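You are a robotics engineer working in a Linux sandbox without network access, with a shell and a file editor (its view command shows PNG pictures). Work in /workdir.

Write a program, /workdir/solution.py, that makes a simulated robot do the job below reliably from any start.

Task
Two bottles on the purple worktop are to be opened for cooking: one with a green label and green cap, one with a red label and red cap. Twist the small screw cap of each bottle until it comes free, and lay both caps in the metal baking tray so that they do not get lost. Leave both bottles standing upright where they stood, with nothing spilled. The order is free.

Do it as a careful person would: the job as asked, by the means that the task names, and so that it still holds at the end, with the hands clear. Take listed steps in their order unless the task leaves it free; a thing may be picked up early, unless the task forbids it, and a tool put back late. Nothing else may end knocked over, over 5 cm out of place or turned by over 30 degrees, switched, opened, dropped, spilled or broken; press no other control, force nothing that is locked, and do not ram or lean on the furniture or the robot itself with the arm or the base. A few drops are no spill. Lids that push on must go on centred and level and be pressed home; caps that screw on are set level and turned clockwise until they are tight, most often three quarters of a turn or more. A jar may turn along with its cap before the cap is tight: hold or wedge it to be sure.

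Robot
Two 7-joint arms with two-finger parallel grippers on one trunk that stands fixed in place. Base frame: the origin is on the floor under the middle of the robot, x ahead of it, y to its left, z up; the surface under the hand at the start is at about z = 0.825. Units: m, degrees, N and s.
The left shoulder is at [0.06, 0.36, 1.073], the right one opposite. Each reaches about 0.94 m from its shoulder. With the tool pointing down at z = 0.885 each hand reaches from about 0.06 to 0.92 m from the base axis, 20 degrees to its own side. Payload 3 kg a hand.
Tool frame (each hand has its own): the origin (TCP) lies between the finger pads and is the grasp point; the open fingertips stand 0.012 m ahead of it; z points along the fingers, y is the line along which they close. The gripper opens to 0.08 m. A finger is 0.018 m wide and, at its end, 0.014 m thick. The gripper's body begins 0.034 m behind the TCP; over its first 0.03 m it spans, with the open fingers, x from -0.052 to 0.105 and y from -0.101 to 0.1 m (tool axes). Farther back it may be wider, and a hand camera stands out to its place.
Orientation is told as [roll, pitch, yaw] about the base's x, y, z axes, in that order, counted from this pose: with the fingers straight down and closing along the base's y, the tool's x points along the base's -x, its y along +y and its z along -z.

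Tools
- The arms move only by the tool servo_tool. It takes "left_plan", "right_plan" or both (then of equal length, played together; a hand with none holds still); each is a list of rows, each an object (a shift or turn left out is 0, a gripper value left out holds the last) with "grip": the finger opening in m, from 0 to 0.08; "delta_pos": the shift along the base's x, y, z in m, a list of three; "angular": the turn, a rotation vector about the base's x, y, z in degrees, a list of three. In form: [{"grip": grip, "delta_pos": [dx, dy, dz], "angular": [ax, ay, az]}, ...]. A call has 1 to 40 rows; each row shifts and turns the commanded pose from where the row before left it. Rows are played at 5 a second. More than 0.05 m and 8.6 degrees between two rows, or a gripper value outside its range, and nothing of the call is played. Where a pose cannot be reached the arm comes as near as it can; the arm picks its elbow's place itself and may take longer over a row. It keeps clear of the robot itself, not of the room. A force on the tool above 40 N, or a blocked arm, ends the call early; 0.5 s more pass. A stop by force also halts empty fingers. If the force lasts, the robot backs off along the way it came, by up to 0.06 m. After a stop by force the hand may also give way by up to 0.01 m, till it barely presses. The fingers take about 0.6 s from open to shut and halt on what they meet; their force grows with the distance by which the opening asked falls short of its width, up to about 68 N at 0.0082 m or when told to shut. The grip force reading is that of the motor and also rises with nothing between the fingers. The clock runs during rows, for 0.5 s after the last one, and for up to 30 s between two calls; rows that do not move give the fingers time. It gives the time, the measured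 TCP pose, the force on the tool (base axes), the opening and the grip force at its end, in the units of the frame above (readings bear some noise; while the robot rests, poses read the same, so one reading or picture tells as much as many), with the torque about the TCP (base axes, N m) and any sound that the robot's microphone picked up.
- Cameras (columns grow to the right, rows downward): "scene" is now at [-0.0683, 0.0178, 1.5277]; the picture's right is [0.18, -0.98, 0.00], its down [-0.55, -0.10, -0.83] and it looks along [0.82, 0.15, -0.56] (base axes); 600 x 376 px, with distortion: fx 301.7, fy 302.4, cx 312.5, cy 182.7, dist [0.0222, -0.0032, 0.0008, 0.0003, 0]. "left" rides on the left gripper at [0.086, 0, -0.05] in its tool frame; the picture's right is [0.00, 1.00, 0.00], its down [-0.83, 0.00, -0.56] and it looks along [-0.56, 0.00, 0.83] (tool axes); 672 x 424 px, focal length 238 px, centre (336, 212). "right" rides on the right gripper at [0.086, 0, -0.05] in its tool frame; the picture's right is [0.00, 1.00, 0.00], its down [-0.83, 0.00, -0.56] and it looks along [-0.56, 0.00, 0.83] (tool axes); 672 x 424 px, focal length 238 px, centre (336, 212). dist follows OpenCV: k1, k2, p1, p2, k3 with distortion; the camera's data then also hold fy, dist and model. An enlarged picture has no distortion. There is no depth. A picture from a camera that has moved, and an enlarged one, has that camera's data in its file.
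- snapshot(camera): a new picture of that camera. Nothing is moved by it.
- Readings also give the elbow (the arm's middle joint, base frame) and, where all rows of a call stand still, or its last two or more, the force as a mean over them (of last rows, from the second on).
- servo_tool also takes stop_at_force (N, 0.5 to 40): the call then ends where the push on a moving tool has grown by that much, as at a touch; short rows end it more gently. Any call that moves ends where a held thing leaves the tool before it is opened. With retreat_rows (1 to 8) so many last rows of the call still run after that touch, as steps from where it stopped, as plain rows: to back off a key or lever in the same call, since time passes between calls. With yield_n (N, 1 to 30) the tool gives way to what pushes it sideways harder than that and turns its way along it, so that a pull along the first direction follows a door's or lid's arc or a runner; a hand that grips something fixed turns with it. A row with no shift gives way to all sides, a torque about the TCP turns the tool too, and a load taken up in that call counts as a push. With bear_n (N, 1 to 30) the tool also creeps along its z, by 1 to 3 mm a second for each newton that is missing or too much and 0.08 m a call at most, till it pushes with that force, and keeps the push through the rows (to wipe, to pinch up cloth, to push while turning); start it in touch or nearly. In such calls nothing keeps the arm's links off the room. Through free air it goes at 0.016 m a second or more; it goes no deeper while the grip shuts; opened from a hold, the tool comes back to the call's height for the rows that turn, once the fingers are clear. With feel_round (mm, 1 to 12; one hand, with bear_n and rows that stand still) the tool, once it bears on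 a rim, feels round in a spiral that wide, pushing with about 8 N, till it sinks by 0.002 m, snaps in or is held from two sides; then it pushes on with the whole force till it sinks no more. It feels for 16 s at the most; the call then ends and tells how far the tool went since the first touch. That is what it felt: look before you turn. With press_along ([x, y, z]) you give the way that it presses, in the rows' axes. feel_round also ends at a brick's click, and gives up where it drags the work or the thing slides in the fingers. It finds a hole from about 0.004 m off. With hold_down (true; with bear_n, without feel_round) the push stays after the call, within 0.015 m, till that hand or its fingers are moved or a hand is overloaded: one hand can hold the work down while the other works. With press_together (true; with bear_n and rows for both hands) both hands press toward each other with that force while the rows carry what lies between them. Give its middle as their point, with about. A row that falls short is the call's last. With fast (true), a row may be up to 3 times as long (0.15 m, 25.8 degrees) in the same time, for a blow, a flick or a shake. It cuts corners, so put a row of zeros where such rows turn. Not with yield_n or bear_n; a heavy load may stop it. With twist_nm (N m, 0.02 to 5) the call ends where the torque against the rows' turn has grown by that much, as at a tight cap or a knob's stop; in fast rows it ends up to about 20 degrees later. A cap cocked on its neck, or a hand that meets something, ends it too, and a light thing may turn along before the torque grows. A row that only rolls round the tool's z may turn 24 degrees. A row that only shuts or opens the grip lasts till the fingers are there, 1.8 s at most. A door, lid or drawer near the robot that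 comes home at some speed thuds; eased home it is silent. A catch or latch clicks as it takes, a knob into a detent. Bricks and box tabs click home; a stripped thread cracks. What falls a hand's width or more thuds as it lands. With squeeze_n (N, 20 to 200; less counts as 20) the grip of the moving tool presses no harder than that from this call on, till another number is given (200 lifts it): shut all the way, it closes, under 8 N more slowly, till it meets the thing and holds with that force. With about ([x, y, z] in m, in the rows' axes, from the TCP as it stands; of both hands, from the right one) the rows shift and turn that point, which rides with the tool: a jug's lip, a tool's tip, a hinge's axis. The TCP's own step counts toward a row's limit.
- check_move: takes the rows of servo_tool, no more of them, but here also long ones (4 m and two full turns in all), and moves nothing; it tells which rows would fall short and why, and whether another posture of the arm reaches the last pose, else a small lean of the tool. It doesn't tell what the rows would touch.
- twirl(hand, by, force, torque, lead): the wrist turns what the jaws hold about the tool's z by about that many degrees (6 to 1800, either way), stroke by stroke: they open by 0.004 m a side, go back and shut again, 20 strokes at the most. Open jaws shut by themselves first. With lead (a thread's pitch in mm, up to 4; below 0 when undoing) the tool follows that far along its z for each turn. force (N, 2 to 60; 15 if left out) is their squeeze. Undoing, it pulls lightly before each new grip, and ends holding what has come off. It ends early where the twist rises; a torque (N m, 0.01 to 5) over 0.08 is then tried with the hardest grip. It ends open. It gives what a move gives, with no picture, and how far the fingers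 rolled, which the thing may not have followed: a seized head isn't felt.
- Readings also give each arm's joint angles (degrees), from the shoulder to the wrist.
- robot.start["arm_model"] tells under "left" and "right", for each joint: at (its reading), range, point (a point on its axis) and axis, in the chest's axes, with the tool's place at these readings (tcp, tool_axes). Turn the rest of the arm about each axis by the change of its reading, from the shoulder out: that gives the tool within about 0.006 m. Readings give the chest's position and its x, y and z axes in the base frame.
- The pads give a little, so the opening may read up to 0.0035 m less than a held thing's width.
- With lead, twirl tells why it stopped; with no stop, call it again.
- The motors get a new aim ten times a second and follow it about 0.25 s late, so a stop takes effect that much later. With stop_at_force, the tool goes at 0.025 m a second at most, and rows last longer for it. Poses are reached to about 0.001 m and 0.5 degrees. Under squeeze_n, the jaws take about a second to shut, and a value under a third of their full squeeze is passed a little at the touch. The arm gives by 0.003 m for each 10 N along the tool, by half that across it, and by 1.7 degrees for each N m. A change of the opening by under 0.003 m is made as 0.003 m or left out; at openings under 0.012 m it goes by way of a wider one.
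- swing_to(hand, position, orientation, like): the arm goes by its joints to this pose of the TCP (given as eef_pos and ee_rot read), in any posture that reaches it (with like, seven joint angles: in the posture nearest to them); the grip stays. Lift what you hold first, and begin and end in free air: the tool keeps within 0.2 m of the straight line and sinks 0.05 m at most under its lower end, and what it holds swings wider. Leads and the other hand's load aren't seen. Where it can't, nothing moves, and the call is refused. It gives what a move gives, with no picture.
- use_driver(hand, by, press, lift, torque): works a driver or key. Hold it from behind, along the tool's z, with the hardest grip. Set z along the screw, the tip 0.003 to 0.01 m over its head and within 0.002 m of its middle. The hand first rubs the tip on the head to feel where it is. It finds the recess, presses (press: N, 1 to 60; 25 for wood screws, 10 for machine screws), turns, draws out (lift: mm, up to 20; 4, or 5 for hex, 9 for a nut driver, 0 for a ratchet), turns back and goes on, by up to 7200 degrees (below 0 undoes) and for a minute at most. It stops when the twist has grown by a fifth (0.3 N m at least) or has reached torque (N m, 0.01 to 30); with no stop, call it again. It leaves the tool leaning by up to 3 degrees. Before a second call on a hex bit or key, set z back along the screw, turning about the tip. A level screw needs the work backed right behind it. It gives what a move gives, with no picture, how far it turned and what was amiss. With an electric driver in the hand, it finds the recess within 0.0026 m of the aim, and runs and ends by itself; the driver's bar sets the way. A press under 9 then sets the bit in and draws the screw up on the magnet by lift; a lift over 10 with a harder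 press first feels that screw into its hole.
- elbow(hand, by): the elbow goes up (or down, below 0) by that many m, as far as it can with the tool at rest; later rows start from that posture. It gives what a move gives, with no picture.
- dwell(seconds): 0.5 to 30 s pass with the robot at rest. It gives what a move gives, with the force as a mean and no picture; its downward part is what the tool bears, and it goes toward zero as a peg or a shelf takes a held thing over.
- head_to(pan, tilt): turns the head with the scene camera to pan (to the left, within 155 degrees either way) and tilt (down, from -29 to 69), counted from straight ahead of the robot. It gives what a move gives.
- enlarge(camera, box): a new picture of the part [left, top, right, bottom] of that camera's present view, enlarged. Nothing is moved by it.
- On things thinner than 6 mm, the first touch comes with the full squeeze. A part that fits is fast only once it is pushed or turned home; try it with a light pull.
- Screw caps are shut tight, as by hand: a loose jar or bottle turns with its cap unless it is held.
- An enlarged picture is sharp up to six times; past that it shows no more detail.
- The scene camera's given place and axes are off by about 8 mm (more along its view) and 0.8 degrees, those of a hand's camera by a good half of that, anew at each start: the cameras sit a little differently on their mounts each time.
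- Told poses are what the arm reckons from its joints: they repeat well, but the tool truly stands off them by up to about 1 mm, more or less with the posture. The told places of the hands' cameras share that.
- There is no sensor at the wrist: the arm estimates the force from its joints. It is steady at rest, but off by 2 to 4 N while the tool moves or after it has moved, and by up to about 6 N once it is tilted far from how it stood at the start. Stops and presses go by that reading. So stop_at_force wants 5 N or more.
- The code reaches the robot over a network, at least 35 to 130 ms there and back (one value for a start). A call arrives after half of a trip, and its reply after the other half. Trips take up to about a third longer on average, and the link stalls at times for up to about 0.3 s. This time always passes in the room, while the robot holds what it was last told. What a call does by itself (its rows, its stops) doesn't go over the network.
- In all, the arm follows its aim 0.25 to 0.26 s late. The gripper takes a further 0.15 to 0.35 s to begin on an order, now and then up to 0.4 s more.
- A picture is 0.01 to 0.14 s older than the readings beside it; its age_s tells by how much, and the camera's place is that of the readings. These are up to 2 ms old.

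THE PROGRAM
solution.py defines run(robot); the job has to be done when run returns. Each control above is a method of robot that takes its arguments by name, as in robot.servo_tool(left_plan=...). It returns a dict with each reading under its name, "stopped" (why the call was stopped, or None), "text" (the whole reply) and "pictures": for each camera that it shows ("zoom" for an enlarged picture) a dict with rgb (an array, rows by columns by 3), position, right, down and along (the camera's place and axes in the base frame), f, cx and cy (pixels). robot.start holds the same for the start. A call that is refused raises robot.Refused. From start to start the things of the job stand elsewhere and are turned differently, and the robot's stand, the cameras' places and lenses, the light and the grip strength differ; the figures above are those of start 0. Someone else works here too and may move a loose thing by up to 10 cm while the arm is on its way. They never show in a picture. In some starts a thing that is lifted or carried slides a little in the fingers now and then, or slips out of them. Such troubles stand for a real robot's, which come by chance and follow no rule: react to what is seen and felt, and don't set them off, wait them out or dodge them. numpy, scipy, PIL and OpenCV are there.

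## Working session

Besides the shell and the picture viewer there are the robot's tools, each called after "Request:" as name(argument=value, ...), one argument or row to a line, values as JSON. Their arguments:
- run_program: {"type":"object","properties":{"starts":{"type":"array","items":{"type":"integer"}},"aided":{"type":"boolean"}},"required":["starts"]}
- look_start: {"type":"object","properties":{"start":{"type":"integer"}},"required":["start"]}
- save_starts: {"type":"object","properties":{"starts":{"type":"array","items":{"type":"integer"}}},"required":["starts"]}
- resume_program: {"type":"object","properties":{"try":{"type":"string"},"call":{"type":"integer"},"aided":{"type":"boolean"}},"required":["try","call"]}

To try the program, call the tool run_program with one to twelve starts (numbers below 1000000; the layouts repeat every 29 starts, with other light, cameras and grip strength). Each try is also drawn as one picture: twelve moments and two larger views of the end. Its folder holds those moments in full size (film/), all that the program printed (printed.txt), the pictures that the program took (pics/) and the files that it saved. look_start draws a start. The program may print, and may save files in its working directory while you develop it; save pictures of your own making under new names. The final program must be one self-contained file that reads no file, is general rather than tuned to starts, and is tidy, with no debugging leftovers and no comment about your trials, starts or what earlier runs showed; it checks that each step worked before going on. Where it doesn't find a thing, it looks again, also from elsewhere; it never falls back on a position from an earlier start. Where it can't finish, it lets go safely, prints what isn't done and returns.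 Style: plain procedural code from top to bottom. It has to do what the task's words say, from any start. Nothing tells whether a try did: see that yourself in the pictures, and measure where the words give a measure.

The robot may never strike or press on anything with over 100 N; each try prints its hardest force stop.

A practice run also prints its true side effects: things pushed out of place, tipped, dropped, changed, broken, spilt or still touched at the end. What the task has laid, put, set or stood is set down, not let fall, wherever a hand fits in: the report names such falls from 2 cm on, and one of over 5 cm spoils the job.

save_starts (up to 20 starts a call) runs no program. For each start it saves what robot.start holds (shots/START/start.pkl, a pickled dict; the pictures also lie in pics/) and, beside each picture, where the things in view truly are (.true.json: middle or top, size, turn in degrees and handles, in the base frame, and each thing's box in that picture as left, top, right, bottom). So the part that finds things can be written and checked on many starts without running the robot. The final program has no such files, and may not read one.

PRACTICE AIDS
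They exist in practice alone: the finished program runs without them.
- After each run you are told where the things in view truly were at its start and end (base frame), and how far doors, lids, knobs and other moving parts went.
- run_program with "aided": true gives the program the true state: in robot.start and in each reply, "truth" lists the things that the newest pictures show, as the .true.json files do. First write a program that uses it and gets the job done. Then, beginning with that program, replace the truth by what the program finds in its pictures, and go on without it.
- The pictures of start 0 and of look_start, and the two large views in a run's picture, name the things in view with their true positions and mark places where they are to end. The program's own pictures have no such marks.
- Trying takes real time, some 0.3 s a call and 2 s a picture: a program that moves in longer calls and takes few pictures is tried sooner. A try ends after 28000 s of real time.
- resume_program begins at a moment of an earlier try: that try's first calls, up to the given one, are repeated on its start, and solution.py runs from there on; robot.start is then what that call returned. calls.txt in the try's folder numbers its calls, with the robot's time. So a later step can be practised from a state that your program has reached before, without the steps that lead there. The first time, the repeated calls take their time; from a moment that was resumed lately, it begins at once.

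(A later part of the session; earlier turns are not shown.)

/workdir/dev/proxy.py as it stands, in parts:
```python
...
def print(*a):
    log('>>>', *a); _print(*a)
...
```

View /workdir/dev/a.png

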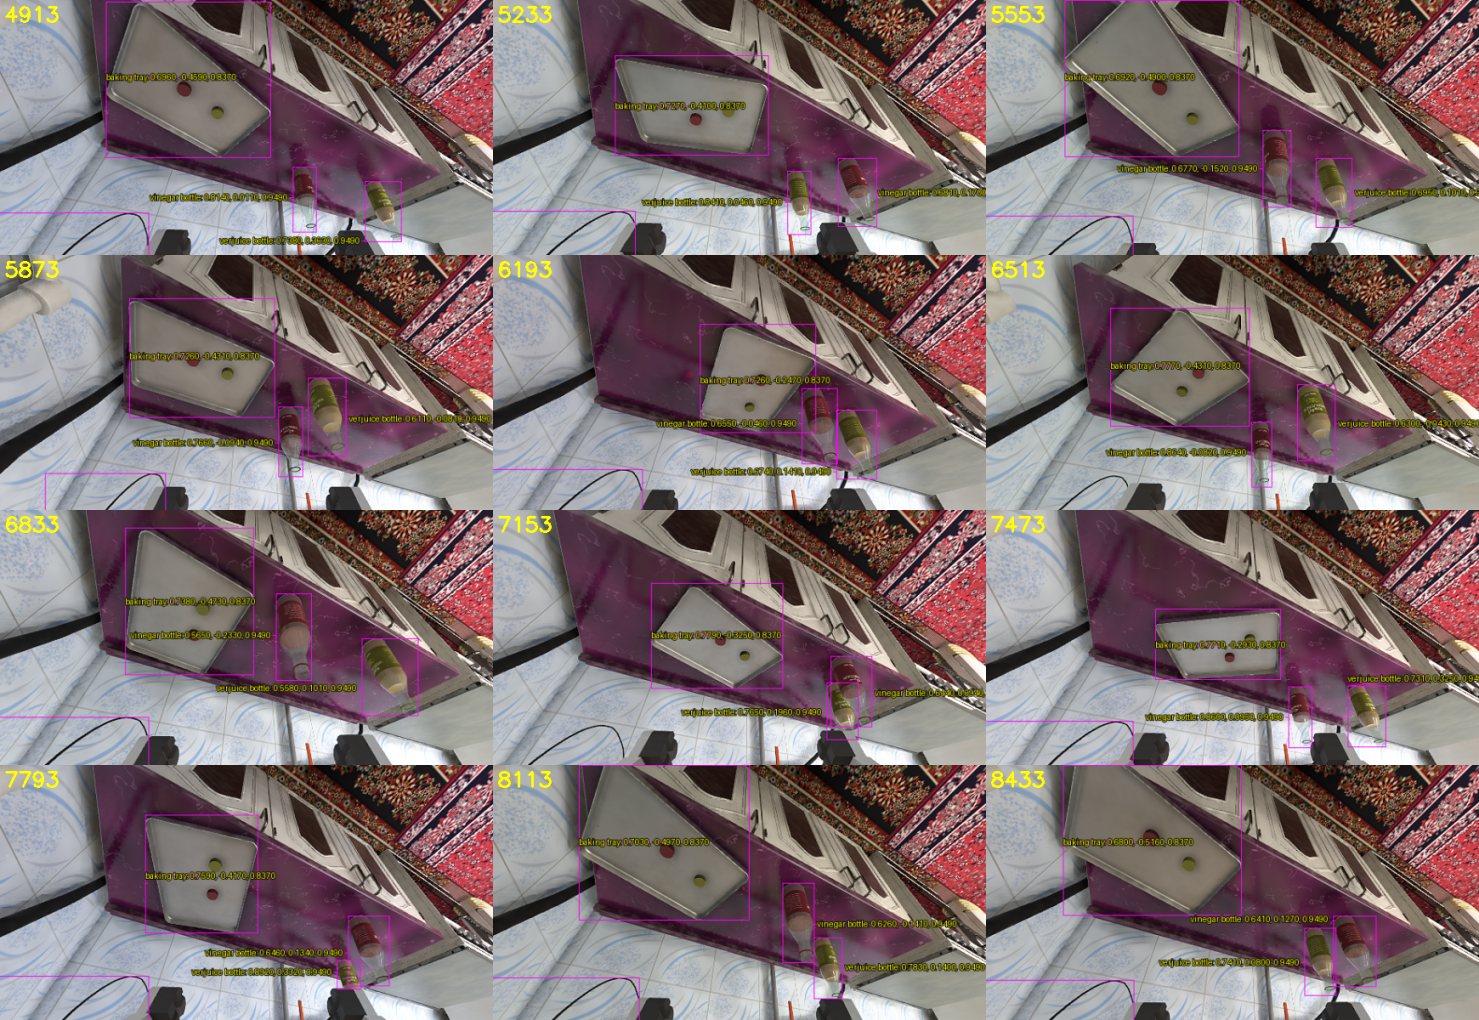

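```bash
cd /workdir && cmp solution.py dev/final_v1.py && echo same && wc -l solution.py && cat dev/ends.py && ls runs | tail -30 && ls runs/012_start6193 runs/012_start6193/pics | tail -40
```

```text
same
1193 solution.py
import cv2,glob,sys,numpy as np
ims=[]
for d in sorted(glob.glob(f'runs/{sys.argv[1]}_start*'),key=lambda d:int(d.split('start')[1])):
    im=cv2.imread(d+'/film.png')[600:900,660:1240].copy(); cv2.putText(im,d.split('start')[1],(5,25),0,0.8,(0,255,255),2)
    ims.append(cv2.resize(im,None,fx=.85,fy=.85,interpolation=cv2.INTER_AREA))
while len(ims)%3: ims.append(ims[0]*0)
cv2.imwrite('dev/a.png',np.vstack([np.hstack(ims[i:i+3]) for i in range(0,len(ims),3)]))
010_start44
010_start46
010_start48
010_start51
010_start55
010_start56
011_start1073
011_start1393
011_start1713
011_start2033
011_start2353
011_start2673
011_start2993
011_start3313
011_start3633
011_start3953
011_start4273
011_start4593
012_start4913
012_start5233
012_start5553
012_start5873
012_start6193
012_start6513
012_start6833
012_start7153
012_start7473
012_start7793
012_start8113
012_start8433
207_right.json
207_right.png
209_right.json
209_right.png
216_right.json
216_right.png
222_left.json
222_left.png
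224_left.json
224_left.png
225_right.json
225_right.png
227_left.json
227_left.png
228_right.json
228_right.png
231_left.json
231_left.png
235_left.json
235_left.png
240_left.json
240_left.png
242_right.json
242_right.png
245_left.json
245_left.png
247_right.json
247_right.png
249_left.json
249_left.png
251_right.json
251_right.png
253_left.json
253_left.png
255_right.json
255_right.png
258_left.json
258_left.png
260_right.json
260_right.png
```

```bash
cd /workdir && cat > dev/lastpics.py <<'E'
import cv2,glob,sys,numpy as np
ims=[]
for d in sorted(glob.glob(f'runs/{sys.argv[1]}_start*'),key=lambda d:int(d.split('start')[1])):
    f=sorted(glob.glob(d+'/pics/*_right.png'))[int(sys.argv[2]) if len(sys.argv)>2 else -1]
    im=cv2.imread(f); cv2.putText(im,d.split('start')[1],(5,25),0,0.8,(0,255,255),2)
    ims.append(cv2.resize(im,None,fx=.8,fy=.8,interpolation=cv2.INTER_AREA))
while len(ims)%3: ims.append(ims[0]*0)
cv2.imwrite('dev/a.png',np.vstack([np.hstack(ims[i:i+3]) for i in range(0,len(ims),3)]))
E
python3 dev/lastpics.py 012; cat runs/012_start6193/printed.txt; ls runs/012_start6193
```

```text
Both bottles are open and their caps lie in the tray.
calls.txt
film
film.png
pics
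printed.txt
solution.py
```

View /workdir/dev/a.png

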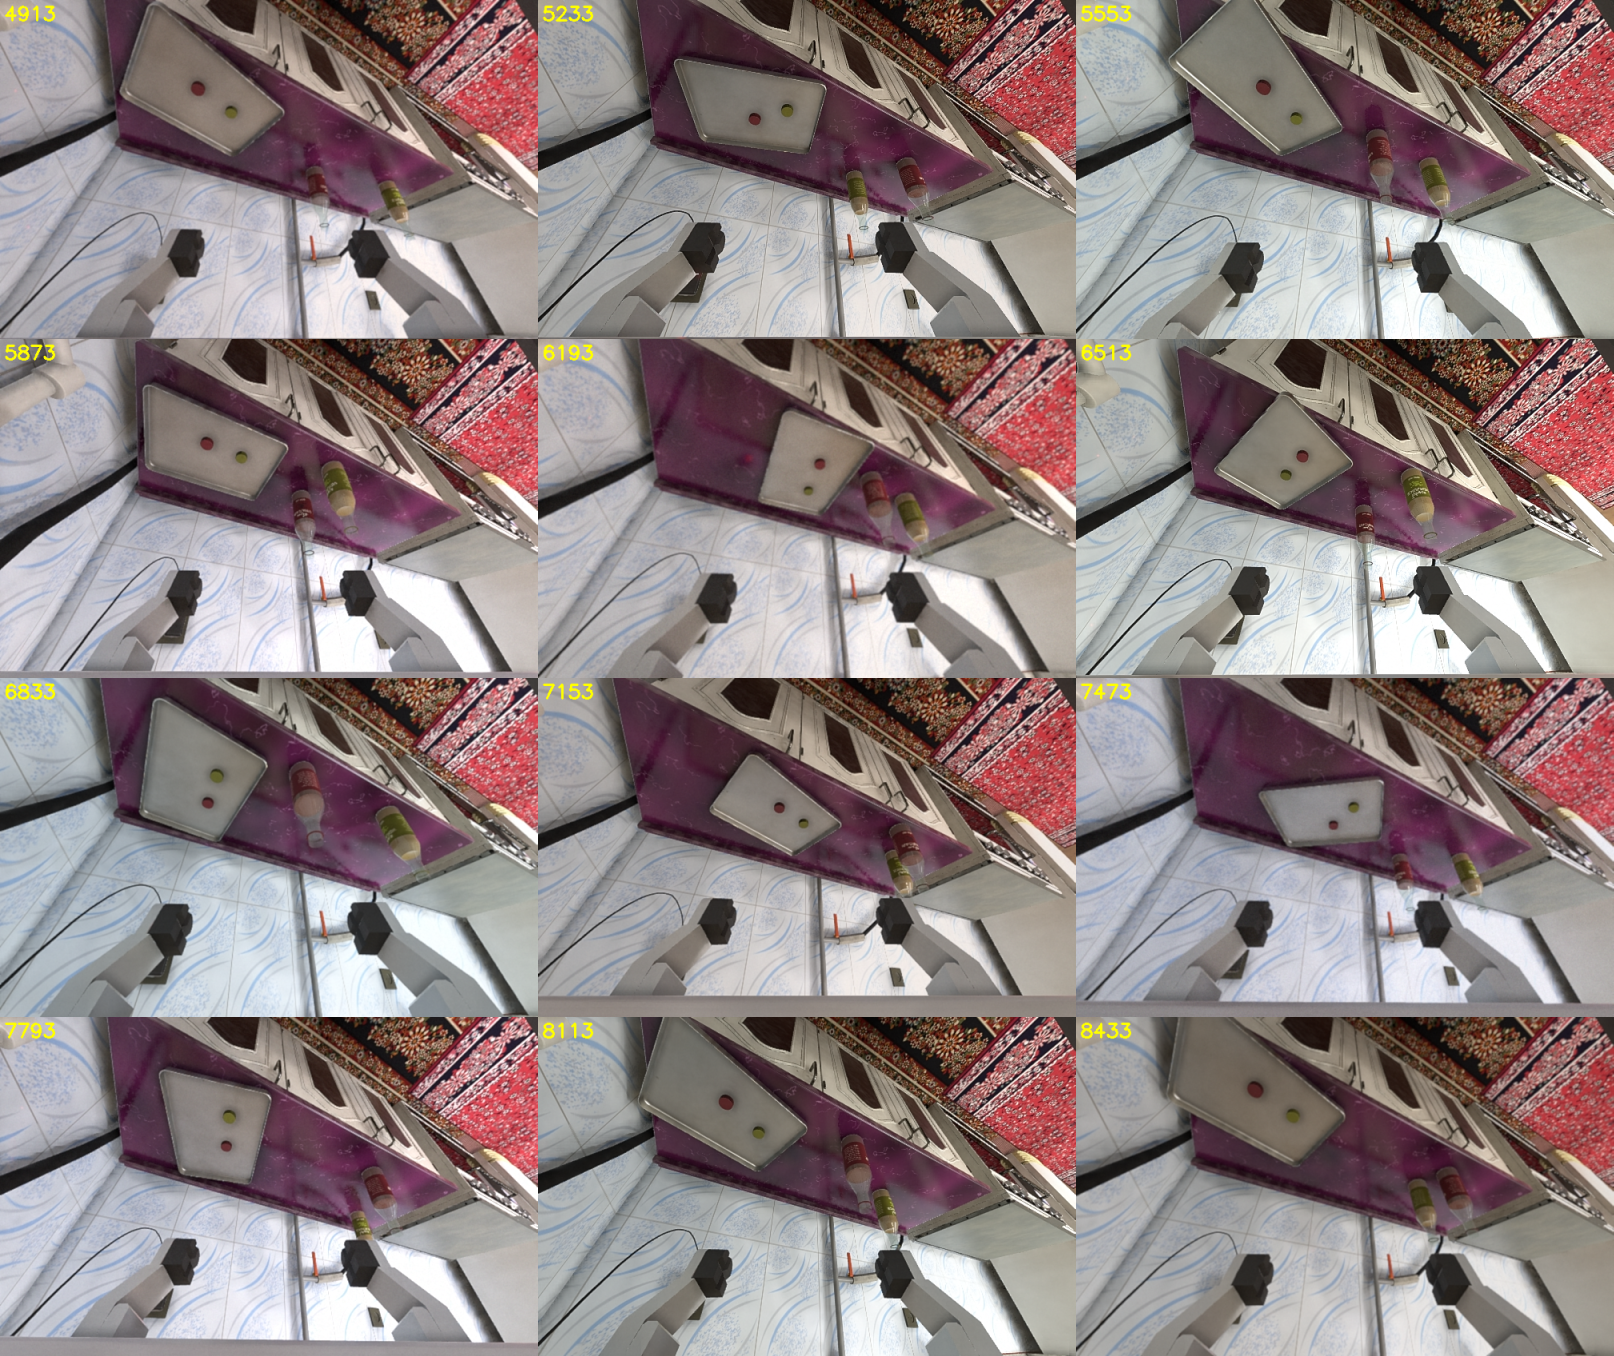

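Request:
run_program(
  starts=[8753,9073,9393,9713,10033,52011,131417,270923,411058,598764,733309,901276],
)

```text
start 8753: the program ran to its end; ended at 279 s after 178 calls; force stops 0; side effects: none; picture: runs/013_start8753/film.png
truly, at the start (base frame, m): verjuice bottle middle [0.587, 0.101, 0.949], turned 74.0 degrees; baking tray middle [0.74, -0.593, 0.837], turned -100.0 degrees; vinegar bottle middle [0.755, -0.083, 0.949], turned 177.0 degrees; lid middle [0.587, 0.101, 1.068], turned 74.0 degrees; lid middle [0.755, -0.083, 1.068], turned 177.0 degrees
truly, at the end (base frame, m): verjuice bottle middle [0.587, 0.102, 0.949], turned 74.0 degrees; baking tray middle [0.74, -0.593, 0.837], turned -100.0 degrees; vinegar bottle middle [0.755, -0.083, 0.949], turned -180.0 degrees; heater adapter cord middle [0.838, -0.609, 1.296]
truly, parts that move: cooker gas valve turns from 0 (shut) to 90 (open) degrees: 0 at the start, 0 to 0 on the way, 0 at the end
Both bottles are open and their caps lie in the tray.

start 9073: the program ran to its end; ended at 436 s after 269 calls; force stops 0; side effects: none; picture: runs/013_start9073/film.png
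truly, at the start (base frame, m): verjuice bottle middle [0.691, 0.093, 0.949], turned -174.0 degrees; baking tray middle [0.732, -0.364, 0.837], turned -110.0 degrees; vinegar bottle middle [0.865, 0.023, 0.949], turned 116.0 degrees; lid middle [0.691, 0.093, 1.068], turned -174.0 degrees; lid middle [0.865, 0.023, 1.068], turned 116.0 degrees
truly, at the end (base frame, m): verjuice bottle middle [0.692, 0.093, 0.949], turned -174.0 degrees; baking tray middle [0.732, -0.364, 0.837], turned -110.0 degrees; vinegar bottle middle [0.866, 0.023, 0.949], turned 118.0 degrees
truly, parts that move: cooker gas valve turns from 0 (shut) to 90 (open) degrees: 0 at the start, 0 to 0 on the way, 0 at the end; oven knob turns from 0 (shut) to 210 (open) degrees: 0 at the start, 0 to 0 on the way, 0 at the end; right corner cupboard door turns from 0 (shut) to 100 (open) degrees: 0 at the start, 0 to 0 on the way, 0 at the end
Both bottles are open and their caps lie in the tray.

start 9393: the program ran to its end; ended at 346 s after 228 calls; force stops 0; side effects: none; picture: runs/013_start9393/film.png
truly, at the start (base frame, m): verjuice bottle middle [0.576, -0.256, 0.949], turned -18.0 degrees; baking tray middle [0.682, -0.604, 0.837], turned -86.0 degrees; vinegar bottle middle [0.795, -0.208, 0.949], turned -130.0 degrees; lid middle [0.576, -0.256, 1.068], turned -18.0 degrees; lid middle [0.795, -0.208, 1.068], turned -130.0 degrees
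truly, at the end (base frame, m): verjuice bottle middle [0.576, -0.256, 0.949], turned -18.0 degrees; baking tray middle [0.682, -0.604, 0.837], turned -86.0 degrees; vinegar bottle middle [0.795, -0.214, 0.949], turned -130.0 degrees; heater adapter cord middle [0.838, -0.609, 1.296]
truly, parts that move: right corner cupboard door turns from 0 (shut) to 100 (open) degrees: 0 at the start, 0 to 0 on the way, 0 at the end; cooker gas valve turns from 0 (shut) to 90 (open) degrees: 0 at the start, 0 to 0 on the way, 0 at the end
Both bottles are open and their caps lie in the tray.

start 9713: the program ran to its end; ended at 280 s after 178 calls; force stops 0; side effects: none; picture: runs/013_start9713/film.png
truly, at the start (base frame, m): verjuice bottle middle [0.582, -0.157, 0.949], turned -18.0 degrees; baking tray middle [0.711, -0.422, 0.837], turned -12.0 degrees; vinegar bottle middle [0.82, -0.134, 0.949], turned 20.0 degrees; lid middle [0.582, -0.157, 1.068], turned -18.0 degrees; heater adapter cord middle [0.788, -0.559, 1.296]
truly, at the end (base frame, m): verjuice bottle middle [0.582, -0.156, 0.949], turned -18.0 degrees; baking tray middle [0.711, -0.422, 0.837], turned -12.0 degrees; vinegar bottle middle [0.821, -0.134, 0.949], turned 20.0 degrees; heater adapter cord middle [0.788, -0.559, 1.296]
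truly, parts that move: cooker gas valve turns from 0 (shut) to 90 (open) degrees: 0 at the start, 0 to 0 on the way, 0 at the end
Both bottles are open and their caps lie in the tray.

start 10033: the program ran to its end; ended at 392 s after 254 calls; force stops 0; side effects: none; picture: runs/013_start10033/film.png
truly, at the start (base frame, m): verjuice bottle middle [0.636, -0.12, 0.949], turned -50.0 degrees; baking tray middle [0.76, -0.53, 0.837], turned 45.0 degrees; vinegar bottle middle [0.709, -0.004, 0.949], turned -171.0 degrees; lid middle [0.709, -0.004, 1.068], turned -171.0 degrees; lid middle [0.636, -0.12, 1.068], turned -50.0 degrees; heater adapter cord middle [0.888, -0.559, 1.296]
truly, at the end (base frame, m): verjuice bottle middle [0.635, -0.121, 0.949], turned -51.0 degrees; baking tray middle [0.76, -0.53, 0.837], turned 45.0 degrees; vinegar bottle middle [0.71, -0.004, 0.949], turned -171.0 degrees
truly, parts that move: right corner cupboard door turns from 0 (shut) to 100 (open) degrees: 0 at the start, 0 to 0 on the way, 0 at the end
Both bottles are open and their caps lie in the tray.

start 52011: the program ran to its end; ended at 299 s after 186 calls; force stops 0; side effects: none; picture: runs/013_start52011/film.png
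truly, at the start (base frame, m): verjuice bottle middle [0.694, 0.1, 0.949], turned 140.0 degrees; baking tray middle [0.692, -0.49, 0.837], turned 56.0 degrees; vinegar bottle middle [0.677, -0.152, 0.949], turned 39.0 degrees; lid middle [0.677, -0.152, 1.068], turned 39.0 degrees; lid middle [0.694, 0.1, 1.068], turned 140.0 degrees; heater adapter cord middle [0.838, -0.559, 1.296]
truly, at the end (base frame, m): verjuice bottle middle [0.695, 0.1, 0.949], turned 140.0 degrees; baking tray middle [0.692, -0.49, 0.837], turned 56.0 degrees; vinegar bottle middle [0.677, -0.152, 0.949], turned 39.0 degrees; heater adapter cord middle [0.838, -0.559, 1.296]
truly, parts that move: cooker gas valve turns from 0 (shut) to 90 (open) degrees: 0 at the start, 0 to 0 on the way, 0 at the end; right corner cupboard door turns from 0 (shut) to 100 (open) degrees: 0 at the start, 0 to 0 on the way, 0 at the end
Both bottles are open and their caps lie in the tray.

start 131417: the program ran to its end; ended at 264 s after 152 calls; force stops 0; side effects: none; picture: runs/013_start131417/film.png
truly, at the start (base frame, m): verjuice bottle middle [0.558, 0.1, 0.949], turned 37.0 degrees; baking tray middle [0.738, -0.473, 0.837], turned -5.0 degrees; vinegar bottle middle [0.565, -0.233, 0.949], turned 173.0 degrees; lid middle [0.558, 0.1, 1.068], turned 37.0 degrees; lid middle [0.565, -0.233, 1.068], turned 173.0 degrees; heater adapter cord middle [0.788, -0.559, 1.296]
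truly, at the end (base frame, m): verjuice bottle middle [0.557, 0.1, 0.949], turned 41.0 degrees; baking tray middle [0.738, -0.473, 0.837], turned -5.0 degrees; vinegar bottle middle [0.564, -0.233, 0.949], turned 173.0 degrees; heater adapter cord middle [0.788, -0.559, 1.296]
truly, parts that move: cooker gas valve turns from 0 (shut) to 90 (open) degrees: 0 at the start, 0 to 0 on the way, 0 at the end
Both bottles are open and their caps lie in the tray.

start 270923: the program ran to its end; ended at 340 s after 224 calls; force stops 0; side effects: none; picture: runs/013_start270923/film.png
truly, at the start (base frame, m): verjuice bottle middle [0.779, 0.241, 0.949], turned -74.0 degrees; baking tray middle [0.789, -0.39, 0.837], turned 101.0 degrees; vinegar bottle middle [0.734, -0.004, 0.949], turned -141.0 degrees; lid middle [0.734, -0.004, 1.068], turned -141.0 degrees; lid middle [0.779, 0.241, 1.068], turned -74.0 degrees
truly, at the end (base frame, m): verjuice bottle middle [0.779, 0.241, 0.949], turned -74.0 degrees; baking tray middle [0.789, -0.39, 0.837], turned 101.0 degrees; vinegar bottle middle [0.73, 0.002, 0.949], turned -139.0 degrees; heater adapter cord middle [0.838, -0.559, 1.296]
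truly, parts that move: cooker gas valve turns from 0 (shut) to 90 (open) degrees: 0 at the start, 0 to 0 on the way, 0 at the end
Both bottles are open and their caps lie in the tray.

start 411058: the program ran to its end; ended at 340 s after 216 calls; force stops 0; side effects: none; picture: runs/013_start411058/film.png
truly, at the start (base frame, m): verjuice bottle middle [0.736, 0.362, 0.949], turned -72.0 degrees; baking tray middle [0.696, -0.459, 0.837], turned -104.0 degrees; vinegar bottle middle [0.814, 0.011, 0.949], turned -124.0 degrees; lid middle [0.814, 0.011, 1.068], turned -124.0 degrees; lid middle [0.736, 0.362, 1.068], turned -72.0 degrees
truly, at the end (base frame, m): verjuice bottle middle [0.737, 0.363, 0.949], turned -72.0 degrees; baking tray middle [0.696, -0.459, 0.837], turned -104.0 degrees; vinegar bottle middle [0.814, 0.011, 0.949], turned -124.0 degrees; heater adapter cord middle [0.838, -0.559, 1.296]
truly, parts that move: oven knob turns from 0 (shut) to 210 (open) degrees: 0 at the start, 0 to 0 on the way, 0 at the end; cooker gas valve turns from 0 (shut) to 90 (open) degrees: 0 at the start, 0 to 0 on the way, 0 at the end; right corner cupboard door turns from 0 (shut) to 100 (open) degrees: 0 at the start, 0 to 0 on the way, 0 at the end
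Both bottles are open and their caps lie in the tray.

start 598764: the program ran to its end; ended at 318 s after 196 calls; force stops 0; side effects: none; picture: runs/013_start598764/film.png
truly, at the start (base frame, m): verjuice bottle middle [0.827, 0.279, 0.949], turned -41.0 degrees; baking tray middle [0.688, -0.414, 0.837], turned 54.0 degrees; vinegar bottle middle [0.547, 0.102, 0.949], turned -120.0 degrees; lid middle [0.547, 0.102, 1.068], turned -120.0 degrees; lid middle [0.827, 0.279, 1.068], turned -41.0 degrees
truly, at the end (base frame, m): verjuice bottle middle [0.828, 0.28, 0.949], turned -40.0 degrees; baking tray middle [0.688, -0.414, 0.837], turned 54.0 degrees; vinegar bottle middle [0.547, 0.103, 0.949], turned -121.0 degrees; heater adapter cord middle [0.788, -0.509, 1.296]
truly, parts that move: cooker gas valve turns from 0 (shut) to 90 (open) degrees: 0 at the start, 0 to 0 on the way, 0 at the end; right corner cupboard door turns from 0 (shut) to 100 (open) degrees: 0 at the start, 0 to 0 on the way, 0 at the end
Both bottles are open and their caps lie in the tray.

start 733309: the program ran to its end; ended at 287 s after 178 calls; force stops 0; side effects: none; picture: runs/013_start733309/film.png
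truly, at the start (base frame, m): verjuice bottle middle [0.611, -0.082, 0.949], turned 20.0 degrees; baking tray middle [0.726, -0.431, 0.837], turned -88.0 degrees; vinegar bottle middle [0.765, -0.1, 0.949], turned -42.0 degrees; lid middle [0.611, -0.082, 1.068], turned 20.0 degrees; heater adapter cord middle [0.838, -0.509, 1.296]; lid middle [0.765, -0.1, 1.068], turned -42.0 degrees
truly, at the end (base frame, m): verjuice bottle middle [0.612, -0.081, 0.949], turned 20.0 degrees; baking tray middle [0.726, -0.431, 0.837], turned -88.0 degrees; vinegar bottle middle [0.766, -0.099, 0.949], turned -42.0 degrees; heater adapter cord middle [0.838, -0.509, 1.296]
truly, parts that move: cooker gas valve turns from 0 (shut) to 90 (open) degrees: 0 at the start, 0 to 0 on the way, 0 at the end
Both bottles are open and their caps lie in the tray.

start 901276: the program ran to its end; ended at 296 s after 187 calls; force stops 0; side effects: none; picture: runs/013_start901276/film.png
truly, at the start (base frame, m): verjuice bottle middle [0.694, 0.1, 0.949], turned 140.0 degrees; baking tray middle [0.692, -0.49, 0.837], turned 56.0 degrees; vinegar bottle middle [0.677, -0.152, 0.949], turned 39.0 degrees; lid middle [0.677, -0.152, 1.068], turned 39.0 degrees; lid middle [0.694, 0.1, 1.068], turned 140.0 degrees
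truly, at the end (base frame, m): verjuice bottle middle [0.694, 0.099, 0.949], turned 135.0 degrees; baking tray middle [0.692, -0.49, 0.837], turned 56.0 degrees; vinegar bottle middle [0.677, -0.151, 0.949], turned 39.0 degrees; heater adapter cord middle [0.838, -0.559, 1.296]
truly, parts that move: cooker gas valve turns from 0 (shut) to 90 (open) degrees: 0 at the start, 0 to 0 on the way, 0 at the end; right corner cupboard door turns from 0 (shut) to 100 (open) degrees: 0 at the start, 0 to 0 on the way, 0 at the end
Both bottles are open and their caps lie in the tray.
```

```bash
cd /workdir && python3 dev/lastpics.py 013 && cp dev/a.png dev/b.png && python3 dev/ends.py 013 && cmp solution.py runs/013_start8753/solution.py && echo same; cat runs/011_start2353/calls.txt | sed -n 40,60p
```

```text
same
40 52.5 s servo_tool
41 52.6 s snapshot
42 54.3 s servo_tool
43 54.3 s snapshot
44 56.0 s servo_tool
45 57.8 s servo_tool
46 57.9 s snapshot
47 60.0 s servo_tool
48 60.1 s snapshot
49 62.2 s servo_tool
50 62.2 s snapshot
51 63.9 s servo_tool
52 65.9 s servo_tool
53 66.0 s snapshot
54 67.7 s servo_tool
55 69.8 s servo_tool
56 69.8 s snapshot
57 71.5 s servo_tool
58 71.5 s snapshot
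59 71.6 s snapshot
60 75.8 s servo_tool
```

View /workdir/dev/b.png

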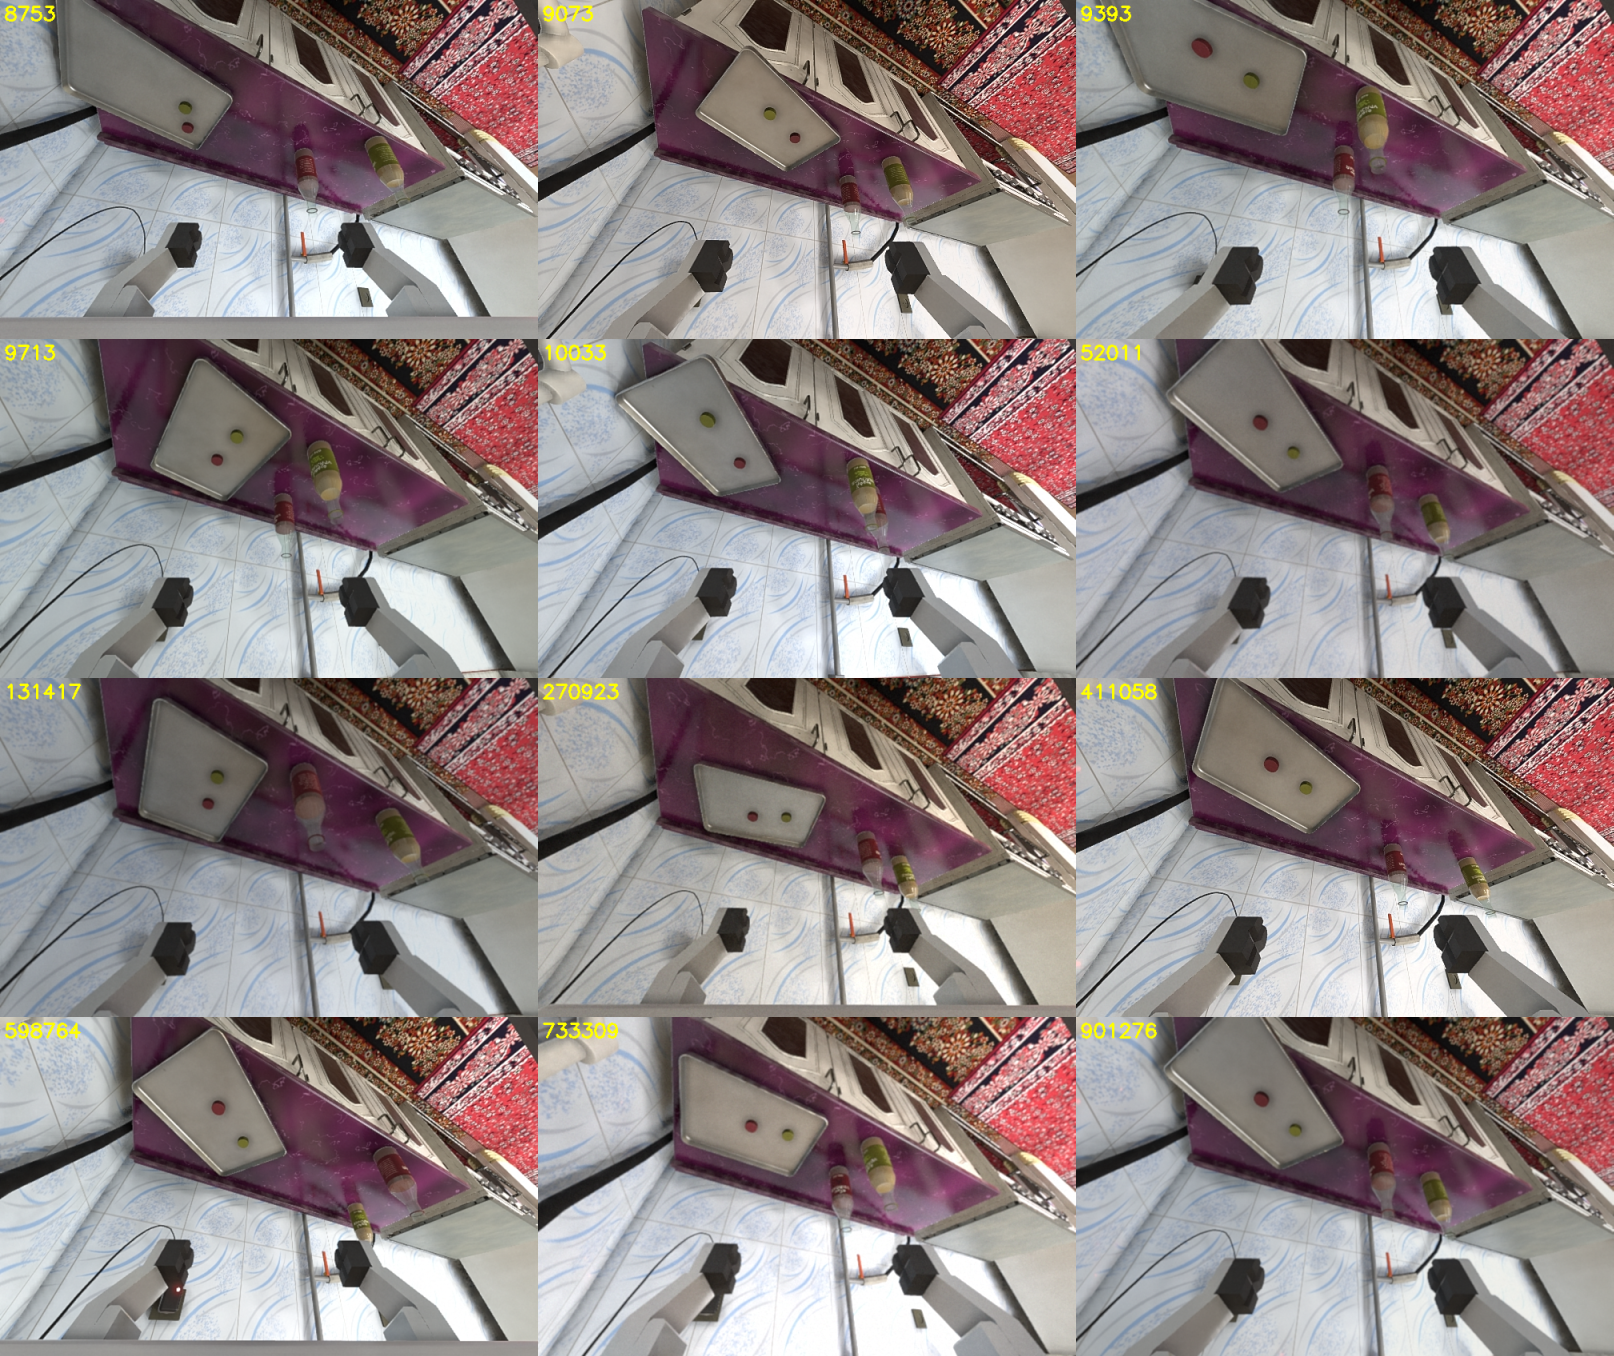

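View /workdir/dev/a.png

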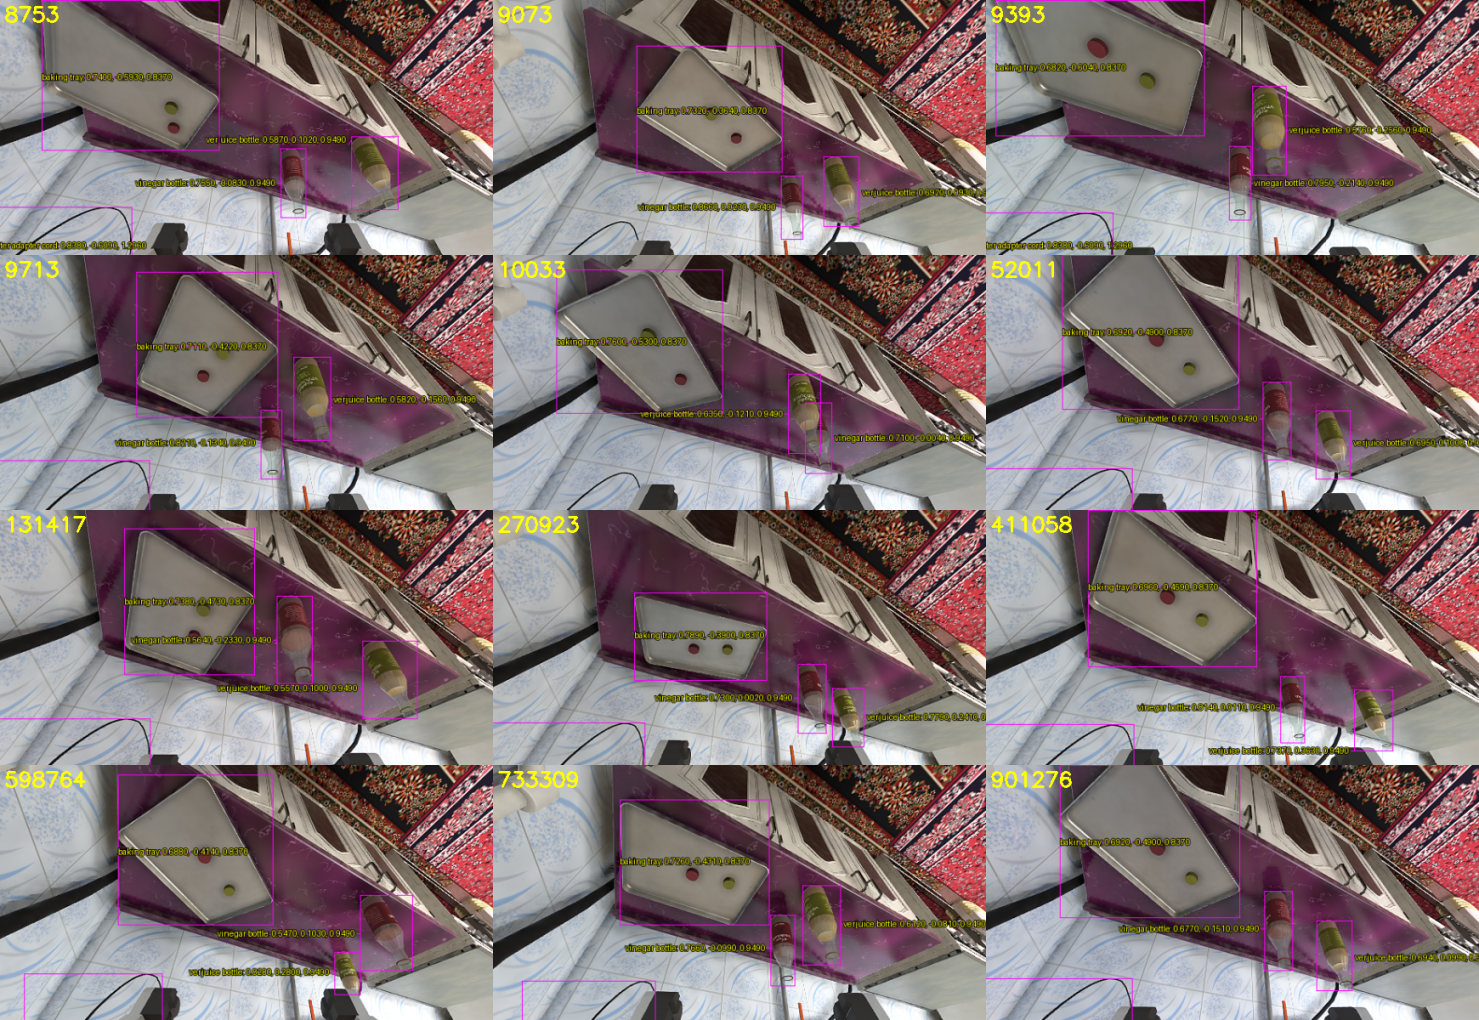

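```bash
cd /workdir && python3 - <<'E'
import cv2,glob,numpy as np
fs=sorted(glob.glob('runs/013_start598764/pics/*.png'))
print([f.split('/')[-1] for f in fs[:12]])
r=[f for f in fs if 'right' in f]
ims=[cv2.imread(f) for f in (r[1],r[2],r[3],r[-1])]
for im,f in zip(ims,(r[1],r[2],r[3],r[-1])): cv2.putText(im,f.split('/')[-1],(5,25),0,.8,(0,255,255),2)
cv2.imwrite('dev/a.png',np.vstack([np.hstack(ims[:2]),np.hstack(ims[2:])]))
E
grep -n "^def " solution.py | sed -n 1,200p | awk -F'[:(]' '{printf "%s:%s; ", $1,$2}'
```

```text
['000_left.png', '000_right.png', '000_scene.png', '002_left.png', '005_right.png', '007_left.png', '010_right.png', '012_left.png', '015_right.png', '017_left.png', '020_right.png', '022_left.png']
48:def heading; 53:def bearing; 57:def length; 61:def at_height; 66:def grid; 73:def camera_axes; 77:def matched_rays; 96:def calibrate; 125:def ramp; 129:def develop; 149:def project; 155:def sample; 160:def in_frame; 164:def plan_view; 173:def find_worktop; 186:def round_points; 193:def outline; 215:def edges_near; 228:def fit_round; 251:def label_score; 264:def find_bottle; 272:def bottle_has_left; 279:def label_edge; 286:def cap_is_on; 294:def find_cap; 310:def tray_inset; 317:def find_tray; 332:def tray_has_left; 353:def reading; 357:def arm_model; 368:def forward; 381:def rotation_of; 385:def inverse; 399:def balls; 408:def posture; 417:def hold_pose; 423:def stop_of; 428:def top_pose; 432:def at_level; 436:def drawn_in; 442:def way_up; 449:def tightness; 454:def room_around; 466:def rehearse; 484:def best_of; 490:def ways_in; 505:def foot_cost; 515:def ways_on; 536:def way_out_cost; 542:def free_spots; 549:def work_spots; 557:def plan_trip; 582:def cost_of; 586:def at_home; 590:def plan_bottle; 611:def plan_both; 619:def plan_aside; 627:def plan_job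; 646:def way_down; 664:def laying_spots; 677:def way_to_cap; 686:def plan_room; 698:def measured; 705:def degrees_between; 709:def rows_between; 718:def play; 730:def move; 743:def swing; 753:def grip; 759:def snapshot; 763:def look; 769:def to_lookout; 777:def survey_views; 790:def note_bottle; 813:def take_stock; 830:def note_changes; 850:def watch; 857:def cap_in_tray; 863:def sight; 873:def close_in; 886:def take_bottle; 899:def set_down; 904:def let_go; 910:def haul; 931:def carry; 943:def withdraw; 970:def holds_cap; 974:def twist_off; 1009:def touch_down; 1019:def lay_cap; 1062:def fetch_cap; 1091:def make_trip; 1112:def left_to_do; 1122:def caps_to_fetch; 1128:def work; 1144:def first_state; 1163:def clear_hands; 1175:def run; 
```

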